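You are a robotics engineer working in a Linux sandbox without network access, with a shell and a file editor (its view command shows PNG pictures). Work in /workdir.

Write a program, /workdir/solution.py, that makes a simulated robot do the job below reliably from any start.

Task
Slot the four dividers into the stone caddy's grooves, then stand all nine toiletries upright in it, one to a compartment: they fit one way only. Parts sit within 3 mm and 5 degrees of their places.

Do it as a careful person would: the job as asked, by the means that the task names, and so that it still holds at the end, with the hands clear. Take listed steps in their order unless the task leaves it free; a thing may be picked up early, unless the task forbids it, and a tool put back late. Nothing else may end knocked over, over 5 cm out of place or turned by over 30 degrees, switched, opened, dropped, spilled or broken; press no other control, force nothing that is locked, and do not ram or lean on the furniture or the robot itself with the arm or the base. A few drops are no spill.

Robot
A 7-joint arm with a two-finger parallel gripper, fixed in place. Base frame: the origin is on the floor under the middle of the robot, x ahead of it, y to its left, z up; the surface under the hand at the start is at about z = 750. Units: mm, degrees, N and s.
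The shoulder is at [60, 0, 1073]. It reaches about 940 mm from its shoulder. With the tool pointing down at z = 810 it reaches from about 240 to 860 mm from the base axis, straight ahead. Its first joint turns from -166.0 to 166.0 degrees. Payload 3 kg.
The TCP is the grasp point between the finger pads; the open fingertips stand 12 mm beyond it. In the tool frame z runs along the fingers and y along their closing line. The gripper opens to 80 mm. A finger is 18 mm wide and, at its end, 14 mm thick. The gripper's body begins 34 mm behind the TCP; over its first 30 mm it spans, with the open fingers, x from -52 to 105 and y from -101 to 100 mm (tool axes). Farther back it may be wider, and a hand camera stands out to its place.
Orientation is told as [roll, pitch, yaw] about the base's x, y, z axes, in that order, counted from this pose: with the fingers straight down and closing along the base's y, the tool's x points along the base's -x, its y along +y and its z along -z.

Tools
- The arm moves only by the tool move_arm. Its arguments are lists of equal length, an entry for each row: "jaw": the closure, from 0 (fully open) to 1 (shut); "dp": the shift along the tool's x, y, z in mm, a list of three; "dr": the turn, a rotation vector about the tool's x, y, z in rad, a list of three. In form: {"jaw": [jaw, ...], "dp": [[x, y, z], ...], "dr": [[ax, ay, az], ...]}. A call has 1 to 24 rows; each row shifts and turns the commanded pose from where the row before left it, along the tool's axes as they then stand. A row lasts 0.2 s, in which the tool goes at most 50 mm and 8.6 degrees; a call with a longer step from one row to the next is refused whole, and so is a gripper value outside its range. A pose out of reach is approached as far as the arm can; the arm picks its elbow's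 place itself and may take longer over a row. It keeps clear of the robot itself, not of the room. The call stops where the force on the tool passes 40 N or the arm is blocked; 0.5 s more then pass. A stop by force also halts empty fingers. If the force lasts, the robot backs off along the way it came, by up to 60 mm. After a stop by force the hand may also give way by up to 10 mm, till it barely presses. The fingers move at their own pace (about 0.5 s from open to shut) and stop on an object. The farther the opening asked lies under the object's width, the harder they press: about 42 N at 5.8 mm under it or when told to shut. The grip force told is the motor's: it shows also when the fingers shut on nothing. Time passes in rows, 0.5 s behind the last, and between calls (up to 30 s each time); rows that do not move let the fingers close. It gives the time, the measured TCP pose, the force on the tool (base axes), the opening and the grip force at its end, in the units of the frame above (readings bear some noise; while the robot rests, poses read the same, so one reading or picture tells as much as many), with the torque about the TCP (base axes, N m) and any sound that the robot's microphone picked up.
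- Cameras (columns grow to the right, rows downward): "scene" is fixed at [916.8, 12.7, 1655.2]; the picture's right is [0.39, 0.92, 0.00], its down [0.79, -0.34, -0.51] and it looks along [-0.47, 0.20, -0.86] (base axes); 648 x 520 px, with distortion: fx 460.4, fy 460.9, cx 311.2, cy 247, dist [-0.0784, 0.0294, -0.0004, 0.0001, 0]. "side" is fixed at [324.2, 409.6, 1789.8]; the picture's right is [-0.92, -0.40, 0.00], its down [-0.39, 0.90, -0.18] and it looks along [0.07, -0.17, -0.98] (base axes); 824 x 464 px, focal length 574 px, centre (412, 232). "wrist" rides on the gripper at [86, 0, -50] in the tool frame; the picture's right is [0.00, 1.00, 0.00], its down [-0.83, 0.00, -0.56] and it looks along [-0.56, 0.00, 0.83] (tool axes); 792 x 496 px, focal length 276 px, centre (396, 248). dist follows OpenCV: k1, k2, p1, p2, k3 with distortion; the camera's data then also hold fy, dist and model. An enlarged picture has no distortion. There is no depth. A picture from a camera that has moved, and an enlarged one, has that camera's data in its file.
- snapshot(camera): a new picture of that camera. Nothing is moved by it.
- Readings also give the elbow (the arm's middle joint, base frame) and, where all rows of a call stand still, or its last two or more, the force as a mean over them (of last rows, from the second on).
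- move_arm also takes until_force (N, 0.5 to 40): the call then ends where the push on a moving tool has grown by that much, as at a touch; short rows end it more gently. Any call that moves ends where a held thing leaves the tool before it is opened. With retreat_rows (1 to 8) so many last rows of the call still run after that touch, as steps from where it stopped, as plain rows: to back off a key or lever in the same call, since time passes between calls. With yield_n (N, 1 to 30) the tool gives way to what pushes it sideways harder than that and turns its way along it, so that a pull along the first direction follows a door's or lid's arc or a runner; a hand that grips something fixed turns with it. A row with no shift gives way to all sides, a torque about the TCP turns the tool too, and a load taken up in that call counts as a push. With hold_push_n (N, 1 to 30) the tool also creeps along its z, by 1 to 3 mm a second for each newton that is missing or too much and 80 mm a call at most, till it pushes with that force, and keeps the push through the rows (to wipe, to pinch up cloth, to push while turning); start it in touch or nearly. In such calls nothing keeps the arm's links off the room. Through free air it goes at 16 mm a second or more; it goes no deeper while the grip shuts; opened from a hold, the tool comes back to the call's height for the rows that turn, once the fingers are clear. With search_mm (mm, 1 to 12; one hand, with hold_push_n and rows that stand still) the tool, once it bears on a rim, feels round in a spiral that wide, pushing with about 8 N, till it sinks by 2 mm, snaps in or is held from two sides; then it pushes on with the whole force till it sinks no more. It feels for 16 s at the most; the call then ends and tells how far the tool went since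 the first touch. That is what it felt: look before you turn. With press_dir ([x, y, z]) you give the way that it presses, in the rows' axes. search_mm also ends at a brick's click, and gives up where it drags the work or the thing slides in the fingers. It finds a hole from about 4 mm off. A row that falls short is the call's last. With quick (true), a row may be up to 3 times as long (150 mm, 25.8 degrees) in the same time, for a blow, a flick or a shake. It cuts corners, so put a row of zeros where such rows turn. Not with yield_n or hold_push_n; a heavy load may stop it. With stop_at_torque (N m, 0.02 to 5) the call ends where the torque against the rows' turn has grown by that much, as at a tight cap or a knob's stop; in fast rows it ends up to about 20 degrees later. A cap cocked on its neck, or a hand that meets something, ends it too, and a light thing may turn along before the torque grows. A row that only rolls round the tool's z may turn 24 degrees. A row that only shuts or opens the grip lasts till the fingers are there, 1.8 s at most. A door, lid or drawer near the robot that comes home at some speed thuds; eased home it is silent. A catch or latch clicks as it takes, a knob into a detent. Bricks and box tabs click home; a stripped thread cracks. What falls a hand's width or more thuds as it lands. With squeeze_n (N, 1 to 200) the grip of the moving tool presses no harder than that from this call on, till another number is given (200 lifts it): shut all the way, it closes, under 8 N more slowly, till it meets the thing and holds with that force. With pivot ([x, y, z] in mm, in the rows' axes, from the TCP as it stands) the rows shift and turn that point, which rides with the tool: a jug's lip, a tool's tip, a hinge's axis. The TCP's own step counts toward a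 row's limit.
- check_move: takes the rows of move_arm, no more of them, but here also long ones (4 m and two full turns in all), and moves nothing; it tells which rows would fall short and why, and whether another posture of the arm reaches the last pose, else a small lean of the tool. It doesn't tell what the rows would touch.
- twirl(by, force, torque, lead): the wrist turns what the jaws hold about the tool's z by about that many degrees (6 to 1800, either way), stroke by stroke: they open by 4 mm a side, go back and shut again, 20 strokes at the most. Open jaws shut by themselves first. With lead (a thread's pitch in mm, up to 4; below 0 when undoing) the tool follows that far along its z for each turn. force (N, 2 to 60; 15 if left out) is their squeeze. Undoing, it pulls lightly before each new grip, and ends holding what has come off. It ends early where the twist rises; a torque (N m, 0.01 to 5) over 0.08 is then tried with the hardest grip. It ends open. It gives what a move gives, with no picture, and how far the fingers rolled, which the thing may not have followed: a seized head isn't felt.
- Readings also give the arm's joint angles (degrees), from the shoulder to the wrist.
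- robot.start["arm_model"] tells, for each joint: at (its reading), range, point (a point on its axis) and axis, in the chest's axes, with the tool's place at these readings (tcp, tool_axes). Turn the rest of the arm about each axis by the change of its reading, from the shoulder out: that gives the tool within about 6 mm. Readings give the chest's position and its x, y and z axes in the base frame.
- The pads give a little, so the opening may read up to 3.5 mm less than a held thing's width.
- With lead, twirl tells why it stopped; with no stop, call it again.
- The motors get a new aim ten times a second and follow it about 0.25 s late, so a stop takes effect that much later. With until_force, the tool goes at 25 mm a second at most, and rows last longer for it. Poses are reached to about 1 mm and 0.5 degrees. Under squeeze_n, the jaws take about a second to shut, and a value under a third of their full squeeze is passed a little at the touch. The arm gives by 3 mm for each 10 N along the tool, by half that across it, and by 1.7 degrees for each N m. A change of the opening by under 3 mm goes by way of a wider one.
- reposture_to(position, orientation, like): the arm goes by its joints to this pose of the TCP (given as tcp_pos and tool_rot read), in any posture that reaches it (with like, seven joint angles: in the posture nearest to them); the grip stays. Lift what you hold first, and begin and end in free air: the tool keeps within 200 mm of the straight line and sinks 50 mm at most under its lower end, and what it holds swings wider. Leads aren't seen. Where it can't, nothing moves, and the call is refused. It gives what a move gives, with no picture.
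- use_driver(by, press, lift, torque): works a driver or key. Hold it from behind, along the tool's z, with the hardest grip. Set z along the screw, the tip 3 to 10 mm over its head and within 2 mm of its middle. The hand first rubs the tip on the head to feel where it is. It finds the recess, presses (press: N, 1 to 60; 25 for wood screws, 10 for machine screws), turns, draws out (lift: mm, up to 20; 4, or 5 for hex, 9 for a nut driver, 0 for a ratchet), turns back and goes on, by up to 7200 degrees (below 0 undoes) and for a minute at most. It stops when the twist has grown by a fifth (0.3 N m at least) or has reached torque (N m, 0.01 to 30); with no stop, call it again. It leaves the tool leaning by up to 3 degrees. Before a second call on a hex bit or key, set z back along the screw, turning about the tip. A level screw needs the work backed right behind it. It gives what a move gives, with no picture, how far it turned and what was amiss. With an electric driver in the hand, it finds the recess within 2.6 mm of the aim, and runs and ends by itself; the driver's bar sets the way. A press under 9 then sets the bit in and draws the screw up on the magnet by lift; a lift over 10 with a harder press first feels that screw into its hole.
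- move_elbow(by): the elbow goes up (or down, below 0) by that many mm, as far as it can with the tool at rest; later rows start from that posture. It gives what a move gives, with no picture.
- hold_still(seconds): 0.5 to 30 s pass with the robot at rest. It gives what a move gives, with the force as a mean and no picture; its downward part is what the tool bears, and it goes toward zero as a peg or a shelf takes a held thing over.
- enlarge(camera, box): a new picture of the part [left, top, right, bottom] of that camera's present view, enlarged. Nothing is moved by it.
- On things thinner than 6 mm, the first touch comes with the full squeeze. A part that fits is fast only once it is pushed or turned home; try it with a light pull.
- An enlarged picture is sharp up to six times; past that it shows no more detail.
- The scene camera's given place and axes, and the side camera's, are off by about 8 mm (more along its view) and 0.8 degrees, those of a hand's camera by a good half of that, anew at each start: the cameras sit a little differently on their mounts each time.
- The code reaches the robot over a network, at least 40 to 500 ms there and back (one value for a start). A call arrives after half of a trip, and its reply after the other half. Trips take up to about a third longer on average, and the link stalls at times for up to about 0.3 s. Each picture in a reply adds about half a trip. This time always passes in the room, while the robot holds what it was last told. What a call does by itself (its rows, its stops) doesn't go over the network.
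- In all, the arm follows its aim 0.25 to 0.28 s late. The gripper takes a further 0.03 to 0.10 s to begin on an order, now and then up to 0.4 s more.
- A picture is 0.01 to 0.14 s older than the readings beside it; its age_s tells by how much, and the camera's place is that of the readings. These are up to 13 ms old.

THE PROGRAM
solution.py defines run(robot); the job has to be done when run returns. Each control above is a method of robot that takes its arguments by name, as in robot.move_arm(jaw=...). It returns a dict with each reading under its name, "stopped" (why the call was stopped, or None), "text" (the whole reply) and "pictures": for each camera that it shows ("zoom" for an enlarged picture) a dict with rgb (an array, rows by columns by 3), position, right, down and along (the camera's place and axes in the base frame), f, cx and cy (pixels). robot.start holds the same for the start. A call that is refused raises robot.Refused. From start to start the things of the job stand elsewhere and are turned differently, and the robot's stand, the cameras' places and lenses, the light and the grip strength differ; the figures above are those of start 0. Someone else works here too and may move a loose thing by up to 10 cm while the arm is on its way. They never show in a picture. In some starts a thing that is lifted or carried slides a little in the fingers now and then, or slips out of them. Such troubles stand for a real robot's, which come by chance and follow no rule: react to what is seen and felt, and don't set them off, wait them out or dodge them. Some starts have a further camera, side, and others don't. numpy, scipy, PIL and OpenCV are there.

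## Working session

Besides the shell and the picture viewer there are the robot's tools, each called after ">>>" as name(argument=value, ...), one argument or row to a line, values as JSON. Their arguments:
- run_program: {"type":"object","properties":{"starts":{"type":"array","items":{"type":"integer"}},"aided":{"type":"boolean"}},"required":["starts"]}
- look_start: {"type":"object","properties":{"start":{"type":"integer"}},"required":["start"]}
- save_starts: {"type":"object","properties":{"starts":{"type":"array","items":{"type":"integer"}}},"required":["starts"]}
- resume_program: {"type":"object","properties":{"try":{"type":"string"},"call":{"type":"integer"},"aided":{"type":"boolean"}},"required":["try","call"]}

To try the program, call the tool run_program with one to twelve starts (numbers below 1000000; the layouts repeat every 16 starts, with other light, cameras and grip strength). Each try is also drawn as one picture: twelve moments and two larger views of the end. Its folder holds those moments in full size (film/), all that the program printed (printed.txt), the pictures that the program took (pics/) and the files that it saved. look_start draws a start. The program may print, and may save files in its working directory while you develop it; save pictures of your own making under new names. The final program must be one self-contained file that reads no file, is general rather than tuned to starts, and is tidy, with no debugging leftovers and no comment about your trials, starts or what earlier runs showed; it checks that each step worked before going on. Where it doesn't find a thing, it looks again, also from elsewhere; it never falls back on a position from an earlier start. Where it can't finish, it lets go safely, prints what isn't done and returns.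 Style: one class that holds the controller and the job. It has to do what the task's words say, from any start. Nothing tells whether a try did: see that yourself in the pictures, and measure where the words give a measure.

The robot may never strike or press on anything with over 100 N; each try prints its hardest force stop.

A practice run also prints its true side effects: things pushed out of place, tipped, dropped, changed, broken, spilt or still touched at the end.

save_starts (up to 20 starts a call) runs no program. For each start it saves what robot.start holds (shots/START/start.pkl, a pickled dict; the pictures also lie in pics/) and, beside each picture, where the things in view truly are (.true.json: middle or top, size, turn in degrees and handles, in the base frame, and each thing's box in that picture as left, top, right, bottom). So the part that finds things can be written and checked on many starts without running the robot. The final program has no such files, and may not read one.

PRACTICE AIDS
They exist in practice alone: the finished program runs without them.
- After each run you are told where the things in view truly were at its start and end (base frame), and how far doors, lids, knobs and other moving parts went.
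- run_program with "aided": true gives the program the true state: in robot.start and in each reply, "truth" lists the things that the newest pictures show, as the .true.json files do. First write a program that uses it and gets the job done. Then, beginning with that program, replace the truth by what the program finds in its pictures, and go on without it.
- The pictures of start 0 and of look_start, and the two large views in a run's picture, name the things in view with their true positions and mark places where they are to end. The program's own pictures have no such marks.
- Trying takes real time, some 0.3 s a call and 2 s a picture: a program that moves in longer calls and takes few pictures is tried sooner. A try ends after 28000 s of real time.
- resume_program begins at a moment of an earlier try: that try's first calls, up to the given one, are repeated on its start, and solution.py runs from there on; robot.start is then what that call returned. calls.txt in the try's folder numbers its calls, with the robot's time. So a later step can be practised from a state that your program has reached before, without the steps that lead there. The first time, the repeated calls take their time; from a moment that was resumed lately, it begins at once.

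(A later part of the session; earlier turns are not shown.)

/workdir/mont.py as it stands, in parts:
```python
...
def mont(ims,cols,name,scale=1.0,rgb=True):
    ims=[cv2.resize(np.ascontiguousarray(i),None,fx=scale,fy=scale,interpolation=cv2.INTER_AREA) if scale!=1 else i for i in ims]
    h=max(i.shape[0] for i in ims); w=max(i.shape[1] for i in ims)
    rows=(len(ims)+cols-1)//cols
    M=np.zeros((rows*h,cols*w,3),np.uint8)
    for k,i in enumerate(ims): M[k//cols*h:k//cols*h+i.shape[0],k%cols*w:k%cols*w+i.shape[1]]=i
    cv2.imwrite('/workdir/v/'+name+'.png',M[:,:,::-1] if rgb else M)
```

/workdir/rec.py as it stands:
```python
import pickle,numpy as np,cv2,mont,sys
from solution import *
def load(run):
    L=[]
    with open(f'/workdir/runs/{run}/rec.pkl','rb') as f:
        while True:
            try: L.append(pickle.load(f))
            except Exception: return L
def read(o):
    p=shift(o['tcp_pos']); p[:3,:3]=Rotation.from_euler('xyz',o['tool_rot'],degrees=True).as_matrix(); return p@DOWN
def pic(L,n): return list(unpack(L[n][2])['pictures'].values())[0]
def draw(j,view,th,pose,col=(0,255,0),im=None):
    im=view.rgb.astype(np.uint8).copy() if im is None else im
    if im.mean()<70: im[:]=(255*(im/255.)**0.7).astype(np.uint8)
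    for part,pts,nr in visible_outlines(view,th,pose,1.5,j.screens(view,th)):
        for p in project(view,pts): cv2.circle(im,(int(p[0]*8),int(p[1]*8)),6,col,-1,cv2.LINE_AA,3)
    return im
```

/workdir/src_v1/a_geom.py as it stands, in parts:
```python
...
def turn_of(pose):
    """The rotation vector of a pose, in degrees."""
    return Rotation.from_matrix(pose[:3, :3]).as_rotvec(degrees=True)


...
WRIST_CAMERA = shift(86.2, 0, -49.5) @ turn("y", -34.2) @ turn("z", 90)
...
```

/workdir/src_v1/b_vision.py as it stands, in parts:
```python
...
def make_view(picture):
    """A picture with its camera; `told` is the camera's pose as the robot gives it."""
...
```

```bash
cd /workdir; cat show.py t_slide.py exp1.py; python - <<'E'
from rec import *
L=load('008_start10')
seen=set()
for n,(name,k,o) in enumerate(L):
    if o.get('stopped') and str(o['stopped'])[:30] not in seen:
        seen.add(str(o['stopped'])[:30]); print(n,name,o['text'][:900]); print()
L=load('008_start1')
for n,(name,k,o) in enumerate(L):
    if o.get('stopped') and str(o['stopped'])[:30] not in seen:
        seen.add(str(o['stopped'])[:30]); print(n,name,o['text'][:900]); print()
E=[]
for n,(name,k,o) in enumerate(L):
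    if name in('snapshot','enlarge'):
        if 'tcp_pos' not in o: print(o.keys()); break
        v=make_view(pic(L,n)); d=inv(read(o))@v.told@inv(WRIST_CAMERA); E.append(np.r_[d[:3,3],turn_of(d)])
if E: E=np.array(E); np.set_printoptions(precision=2); print(E.mean(0),E.std(0))
E
python t_slide.py 008_start1 008_start2 008_start5 008_start10 007_start0
```

```text
from rec import *
def show(run,a,b):
    L=load(run)
    for n in range(a,b):
        name,k,o=L[n]
        if 'tcp_pos' not in o:
            print(n,name,[ (t['name'],t['centre'],t.get('tilt')) for t in o.get('truth',[]) if len(sys.argv)>4 and sys.argv[4] in t['name']]); continue
        print(n,name[:4],'dp',np.round(np.sum(k.get('dp',[[0]*3]),0),1),len(k.get('dp',[])),k.get('until_force',''),o['tcp_pos'],o['tool_rot'],'F',o['force'],'T',o['ft_torque'],o['width'],o['grip_force'], str(o['stopped'])[:18])
if __name__=='__main__': show(sys.argv[1],int(sys.argv[2]),int(sys.argv[3]))
from rec import *
# true position of the held thing in the tool frame at each wrist picture
for run in sys.argv[1:]:
    L=load(run); w=80; first=None; print(run)
    for n,(name,k,o) in enumerate(L):
        if name=='move_arm':
            w=o['width']; g=o['grip_force']; closed=k['jaw'][-1]>0.99
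            if not closed or w<1: 
                if first is not None and w<1: print('   slipped',nm,'at',n,'t',o['time']-t0,str(o['stopped'])[:20],o['tcp_pos'],'from',p0)
                first=None
            last=o
        elif n>3 and 'truth' in o and closed and w>1 and k.get('camera')=='wrist':
            p=list(o['pictures'].values())[0]
            t=shift(p['position']); t[:3,:3]=np.array([p['right'],p['down'],p['along']]).T; t=t@inv(WRIST_CAMERA)
            c=[x for x in o['truth'] if x['name'] in TOILETRIES or 'divider' in x['name']]
            if first is None:
                x=min(c,key=lambda x:norm(np.array(x['centre'])-apply(t,(0,0,25)))); nm=x['name']; first=apply(inv(t),x['centre']); t0=last['time']; p0=last['tcp_pos']; cnt=0
            elif cnt==0:
                cnt=1; x=min([x for x in c if x['name']==nm] or c,key=lambda x:norm(apply(inv(t),x['centre'])-first)); d=apply(inv(t),x['centre'])-first
                if norm(d)>1.6: print('  ',n,nm,'slide',d,'tilt',x['tilt'],'w',w,'grip',g)

class Exp(Dev):
    def raw(s, goal, still=3, step=4, **g):
        d = inv(s.cmd) @ goal; n = max(1, int(np.ceil(norm(d[:3, 3]) / step)))
        r = s.robot.move_arm(jaw=[s.jaw] * (n + still), dp=[(d[:3, 3] / n).tolist()] * n + [[0, 0, 0]] * still, dr=[(np.radians(turn_of(d)) / n).tolist()] * n + [[0, 0, 0]] * still, **g)
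        s.take_reply(r); s.cmd = goal
        s.force = np.array(r.get('mean force', r['force'])); return r
    def rel(s, tool):
        e = inv(s.target) @ tool @ s.hold
        return 'pos %s rot %s' % (np.array2string(e[:3, 3], precision=2), np.array2string(turn_of(e), precision=2))
    def now(s): return shift(s.roff) @ s.tool_as_read()
    def F(s): return (s.force - s.f0) @ s.target[:3, :3]
    def ft(s):
        return 'F %s T %s' % (np.array2string(s.F(), precision=1), np.array2string((np.array(s.reply['ft_torque']) - s.t0) @ s.target[:3, :3], precision=2))
    def scene(s):
        v = make_view(s.robot.start['pictures']['scene']); c = project(v, apply(s.caddy, (0, 0, 70)))
        s.robot.enlarge(camera='scene', box=[int(c[0] - 100), int(c[1] - 80), int(c[0] + 100), int(c[1] + 80)])
    def pivot(s):
        th = s.held; v = [s.picture(apply(s.now() @ s.hold, th.skin))]
        pose, sup = s.fit_thing(th, s.tool @ s.hold, v, (1, 0.5, 1, 0.4, 3, 1), (3, 2, 1, 0.6), s.tool)
        h = inv(s.tool) @ pose
        print('   pivot', np.array2string(turn_of(h @ inv(s.hold)), precision=2), np.array2string((h - s.hold)[:3, 3], precision=2), '%.2f' % sup, [t['tilt'] for t in s.robot.truth if t['name'] == th.name and t['centre'][2] > 790])
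    def set_down(s, move):
        s.target = move.target
        s.travel(move.target @ inv(s.hold)); s.measure_hold(resting=True); s.scene()
        s.roff = s.tool[:3, 3] - s.tool_as_read()[:3, 3]; s.cmd = s.tool
        E = []; Fs = []; Ts = []
        for h in (52, 49, 46, 43, 40, 37, 34):
            r = s.raw(raised(move.target, h) @ inv(s.hold), 3, 10); E.append((s.now() - s.cmd)[:3, 3]); Fs.append(s.force); Ts.append(r['ft_torque'])
            print('free', s.rel(s.now()), r['force'], r.get('mean force'))
        s.f0, s.t0, bias = np.mean(Fs, 0), np.mean(Ts, 0), np.mean(E, 0); print('bias', bias)
        at = lambda x, y, h: shift(-bias) @ move.target @ shift(x, y, h) @ inv(s.hold)
        s.pivot(); s.scene()
        for h in range(32, 14, -2):
            s.raw(at(0, 0, h)); print('down', h, s.ft(), s.rel(s.now()))
        for ax in (0, 1):
            for sg in (1, -1):
                for i in range(1, 7):
                    o = np.eye(2)[ax] * sg * 0.6 * i
                    s.raw(at(*o, 16)); print('probe', o, s.ft(), s.rel(s.now()))
                    if abs(s.F()[ax]) > 4: break
                s.raw(at(0, 0, 16))
        s.raw(at(0, 0, 34)); s.pivot()
        for o in ((0, 1.3), (0, -1.3), (1.3, 0), (-1.3, 0)):
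            s.raw(at(*o, 32))
            for h in range(31, 22, -1):
                s.raw(at(*o, h)); print('try', o, h, s.ft(), s.rel(s.now()))
                if s.F()[2] > 5: break
            s.raw(at(*o, 34)); s.pivot()
        s.scene()
        raise SystemExit
Dev = Exp
91 move_arm time: 192.1
tcp_pos: [762.9, 340.3, 820.1]
tool_rot: [-0.1, 0.1, 44.7]
force: [-0.7, -0.1, -0.5]
ft_torque: [-0.01, 0.01, 0.03]
width: 3.7
grip_force: 37.7
joint angles: [22.4, 62.8, 6.1, 56.9, -6.4, 60.6, -16.4]
elbow: [350.7, 131.3, 1145.9]
joints allow a turn about the tool's z of: [150.0, -200.0]
chest position: [-0.0, -0.0, 1073.0]
chest axes: [[1.0, 0.0, 0.0], [0.0, 1.0, 0.0], [0.0, 0.0, 1.0]]
stopped in row 4: the force on the tool changed by as much as was asked; the commanded pose now lies on the row's line, as far along as the tool got

93 move_arm time: 195.8
tcp_pos: [764.1, 342.1, 813.3]
tool_rot: [-0.2, -0.2, 44.8]
force: [0.1, -0.1, 1.3]
ft_torque: [0.06, -0.05, 0.07]
width: 3.7
grip_force: 37.5
joint angles: [22.5, 63.9, 6.1, 56.0, -6.4, 60.1, -16.4]
elbow: [352.0, 131.5, 1138.2]
joints allow a turn about the tool's z of: [150.0, -200.0]
chest position: [-0.0, -0.1, 1073.0]
chest axes: [[1.0, 0.0, 0.0], [0.0, 1.0, 0.0001], [0.0, -0.0001, 1.0]]
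stopped in row 5: the force on the tool changed by as much as was asked; the commanded pose now lies on the row's line, as far along as the tool got

95 move_arm time: 199.2
tcp_pos: [764.1, 342.5, 813.0]
tool_rot: [0.0, -0.3, 45.0]
force: [0.4, -2.8, 2.5]
ft_torque: [0.1, -0.2, 0.12]
width: 3.7
grip_force: 38.5
joint angles: [22.4, 63.9, 6.2, 56.0, -6.3, 60.1, -16.7]
elbow: [350.1, 127.0, 1136.6]
joints allow a turn about the tool's z of: [150.0, -200.0]
chest position: [-0.0, -0.1, 1073.0]
chest axes: [[1.0, 0.0, 0.0], [0.0, 1.0, 0.0001], [0.0, -0.0001, 1.0]]
stopped in row 3: the force on the tool changed by as much as was asked; the commanded pose now lies on the row's line, as far along as the tool got

105 move_arm time: 214.5
tcp_pos: [763.5, 340.0, 812.3]
tool_rot: [0.4, -0.2, 44.6]
force: [0.0, -0.7, 2.3]
ft_torque: [0.06, -0.05, 0.02]
width: 3.7
grip_force: 38.2
joint angles: [22.1, 63.6, 6.4, 56.6, -6.1, 59.9, -16.6]
elbow: [349.6, 130.1, 1141.3]
joints allow a turn about the tool's z of: [150.0, -200.0]
chest position: [-0.1, -0.0, 1073.0]
chest axes: [[1.0, 0.0, 0.0001], [0.0, 1.0, 0.0], [-0.0001, 0.0, 1.0]]
stopped in row 8: the force on the tool changed by as much as was asked; the commanded pose now lies on the row's line, as far along as the tool got

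125 move_arm time: 245.6
tcp_pos: [762.1, 339.2, 811.7]
tool_rot: [0.4, 0.0, 45.0]
force: [-2.3, 0.2, 0.3]
ft_torque: [-0.02, 0.05, -0.07]
width: 3.7
grip_force: 37.8
joint angles: [22.0, 63.3, 6.5, 57.3, -6.2, 59.8, -16.9]
elbow: [352.8, 128.4, 1138.4]
joints allow a turn about the tool's z of: [150.0, -200.0]
chest position: [-0.0, -0.0, 1073.0]
chest axes: [[1.0, 0.0, 0.0], [0.0, 1.0, 0.0], [0.0, 0.0, 1.0]]
stopped in row 7: the force on the tool changed by as much as was asked; the commanded pose now lies on the row's line, as far along as the tool got

149 move_arm time: 284.5
tcp_pos: [762.6, 339.0, 811.9]
tool_rot: [0.4, 0.1, 44.9]
force: [-1.6, 0.0, 0.6]
ft_torque: [-0.03, 0.04, 0.0]
width: 3.7
grip_force: 38.3
joint angles: [22.0, 63.6, 6.5, 56.8, -6.3, 60.2, -16.9]
elbow: [353.0, 126.8, 1140.2]
joints allow a turn about the tool's z of: [150.0, -200.0]
chest position: [-0.0, -0.0, 1073.0]
chest axes: [[1.0, 0.0, 0.0], [0.0, 1.0, 0.0], [0.0, 0.0, 1.0]]
stopped in row 2: the force on the tool changed by as much as was asked; the commanded pose now lies on the row's line, as far along as the tool got

217 move_arm time: 407.8
tcp_pos: [607.6, 345.0, 784.8]
tool_rot: [0.0, 9.9, 134.9]
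force: [0.4, -0.5, 0.9]
mean force: [-0.85, -0.89, 2.04]
ft_torque: [0.03, 0.07, 0.04]
width: 3.5
grip_force: 38.1
joint angles: [18.9, 42.2, 15.3, 103.5, -33.7, 37.7, -77.3]
elbow: [310.0, 109.5, 1253.1]
joints allow a turn about the tool's z of: [250.0, -140.0]
chest position: [-0.0, -0.0, 1073.0]
chest axes: [[1.0, 0.0, 0.0], [0.0, 1.0, 0.0], [0.0, 0.0, 1.0]]
stops so far: 1, the hardest at 40 N
stopped in row 1: the force on the tool passed its limit at 40 N (the readings are from after the stop); the commanded pose is now the measured one

82 move_arm time: 156.4
tcp_pos: [615.1, 247.5, 812.2]
tool_rot: [0.1, 0.2, -44.9]
force: [0.1, 0.0, -0.2]
ft_torque: [0.0, 0.01, -0.01]
width: 3.7
grip_force: 39.6
joint angles: [34.2, 33.1, -10.1, 113.9, 10.3, 33.8, 62.0]
elbow: [267.5, 119.5, 1290.9]
joints allow a turn about the tool's z of: [80.0, -310.0]
chest position: [-0.0, 0.1, 1072.9]
chest axes: [[1.0, 0.0, 0.0], [0.0, 1.0, 0.0], [0.0, 0.0, 1.0]]
stopped in row 6: the force on the tool changed by as much as was asked; the commanded pose now lies on the row's line, as far along as the tool got

311 move_arm time: 568.6
tcp_pos: [739.9, 16.2, 936.9]
tool_rot: [0.0, -0.2, 59.8]
force: [0.5, 0.7, 0.0]
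ft_torque: [-0.02, 0.04, 0.01]
width: 0.0
grip_force: 31.1
joint angles: [-16.5, 32.5, 21.0, 95.0, -13.4, 54.9, -50.5]
elbow: [290.2, -39.4, 1299.3]
joints allow a turn about the tool's z of: [180.0, -180.0]
chest position: [-0.0, 0.2, 1072.9]
chest axes: [[1.0, 0.0, 0.0], [0.0, 1.0, -0.0001], [0.0, 0.0001, 1.0]]
stopped in row 10: the held thing left the tool; the commanded pose is now the measured one

334 move_arm time: 610.7
tcp_pos: [608.7, 232.4, 862.5]
tool_rot: [-0.2, 0.6, -75.6]
force: [-0.2, 0.5, -0.2]
ft_torque: [-0.01, 0.02, 0.01]
width: 19.5
grip_force: 39.8
joint angles: [13.7, 25.5, 9.2, 117.3, -5.4, 37.7, 102.0]
elbow: [257.1, 62.1, 1323.7]
joints allow a turn about the tool's z of: [60.0, -340.0]
chest position: [-0.0, 0.1, 1072.9]
chest axes: [[1.0, 0.0, 0.0], [0.0, 1.0, 0.0], [0.0, 0.0, 1.0]]
stopped in row 9: the force on the tool changed by as much as was asked; the commanded pose now lies on the row's line, as far along as the tool got

dict_keys(['stopped', 'text', 'taken', 'truth', 'pictures'])
008_start1
   232 nail polish slide [-0.5 -1.6  0.1] tilt 1 w 14.2 grip 39.8
   294 rose water bottle slide [-1.7  0.2 -1. ] tilt 0 w 56.7 grip 40.0
   slipped rose water bottle at 311 t 2.8999999999999773 stopped in row 10: t [739.9, 16.2, 936.9] from [739.0, 15.0, 853.6]
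008_start2
   320 long divider slide [ 3.6 -0.2 45.4] tilt 0 w 3.5 grip 23.4
   slipped cold cream jar at 553 t 6.2000000000000455 stopped in row 12: t [316.2, 734.8, 900.1] from [563.9, 528.7, 806.9]
   slipped nail polish at 998 t 40.200000000000045 stopped in row 14: t [-29.0, 593.9, 939.4] from [-34.4, 590.7, 816.4]
008_start5
   slipped long divider at 38 t 5.0 stopped in row 8: th [665.6, 117.7, 838.7] from [660.9, 78.0, 783.6]
008_start10
007_start0
```

```bash
cd /workdir; python - <<'E'
from rec import *
ims=[]
for run,a in (('008_start2',553),('008_start2',998),('008_start5',38)):
    L=load(run); c=0
    for n in range(a,len(L)):
        if L[n][0]=='snapshot':
            print(run,n,[(t['name'],t['centre'],t['tilt'],t.get('turn')) for t in L[n][2]['truth'] if t['name'] in('cold cream jar','nail polish','long divider') and t['tilt']>3])
            ims.append(np.asarray(pic(L,n)['rgb'])); c+=1
            if c==2: break
print(L[n][2]['truth'][0])
mont.mont(ims,2,'a',1.0)
E
```

```text
008_start2 558 []
008_start2 560 []
008_start5 43 [('long divider', [671.0, 108.0, 768.0], 119, None)]
008_start5 45 [('long divider', [671.0, 108.0, 768.0], 119, None)]
{'name': 'long divider', 'centre': [489.0, 192.0, 774.0], 'size': [155.0, 4.0, 30.0], 'yaw': -45.0, 'tilt': 0, 'foot_top_z': [759.0, 789.0]}
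```

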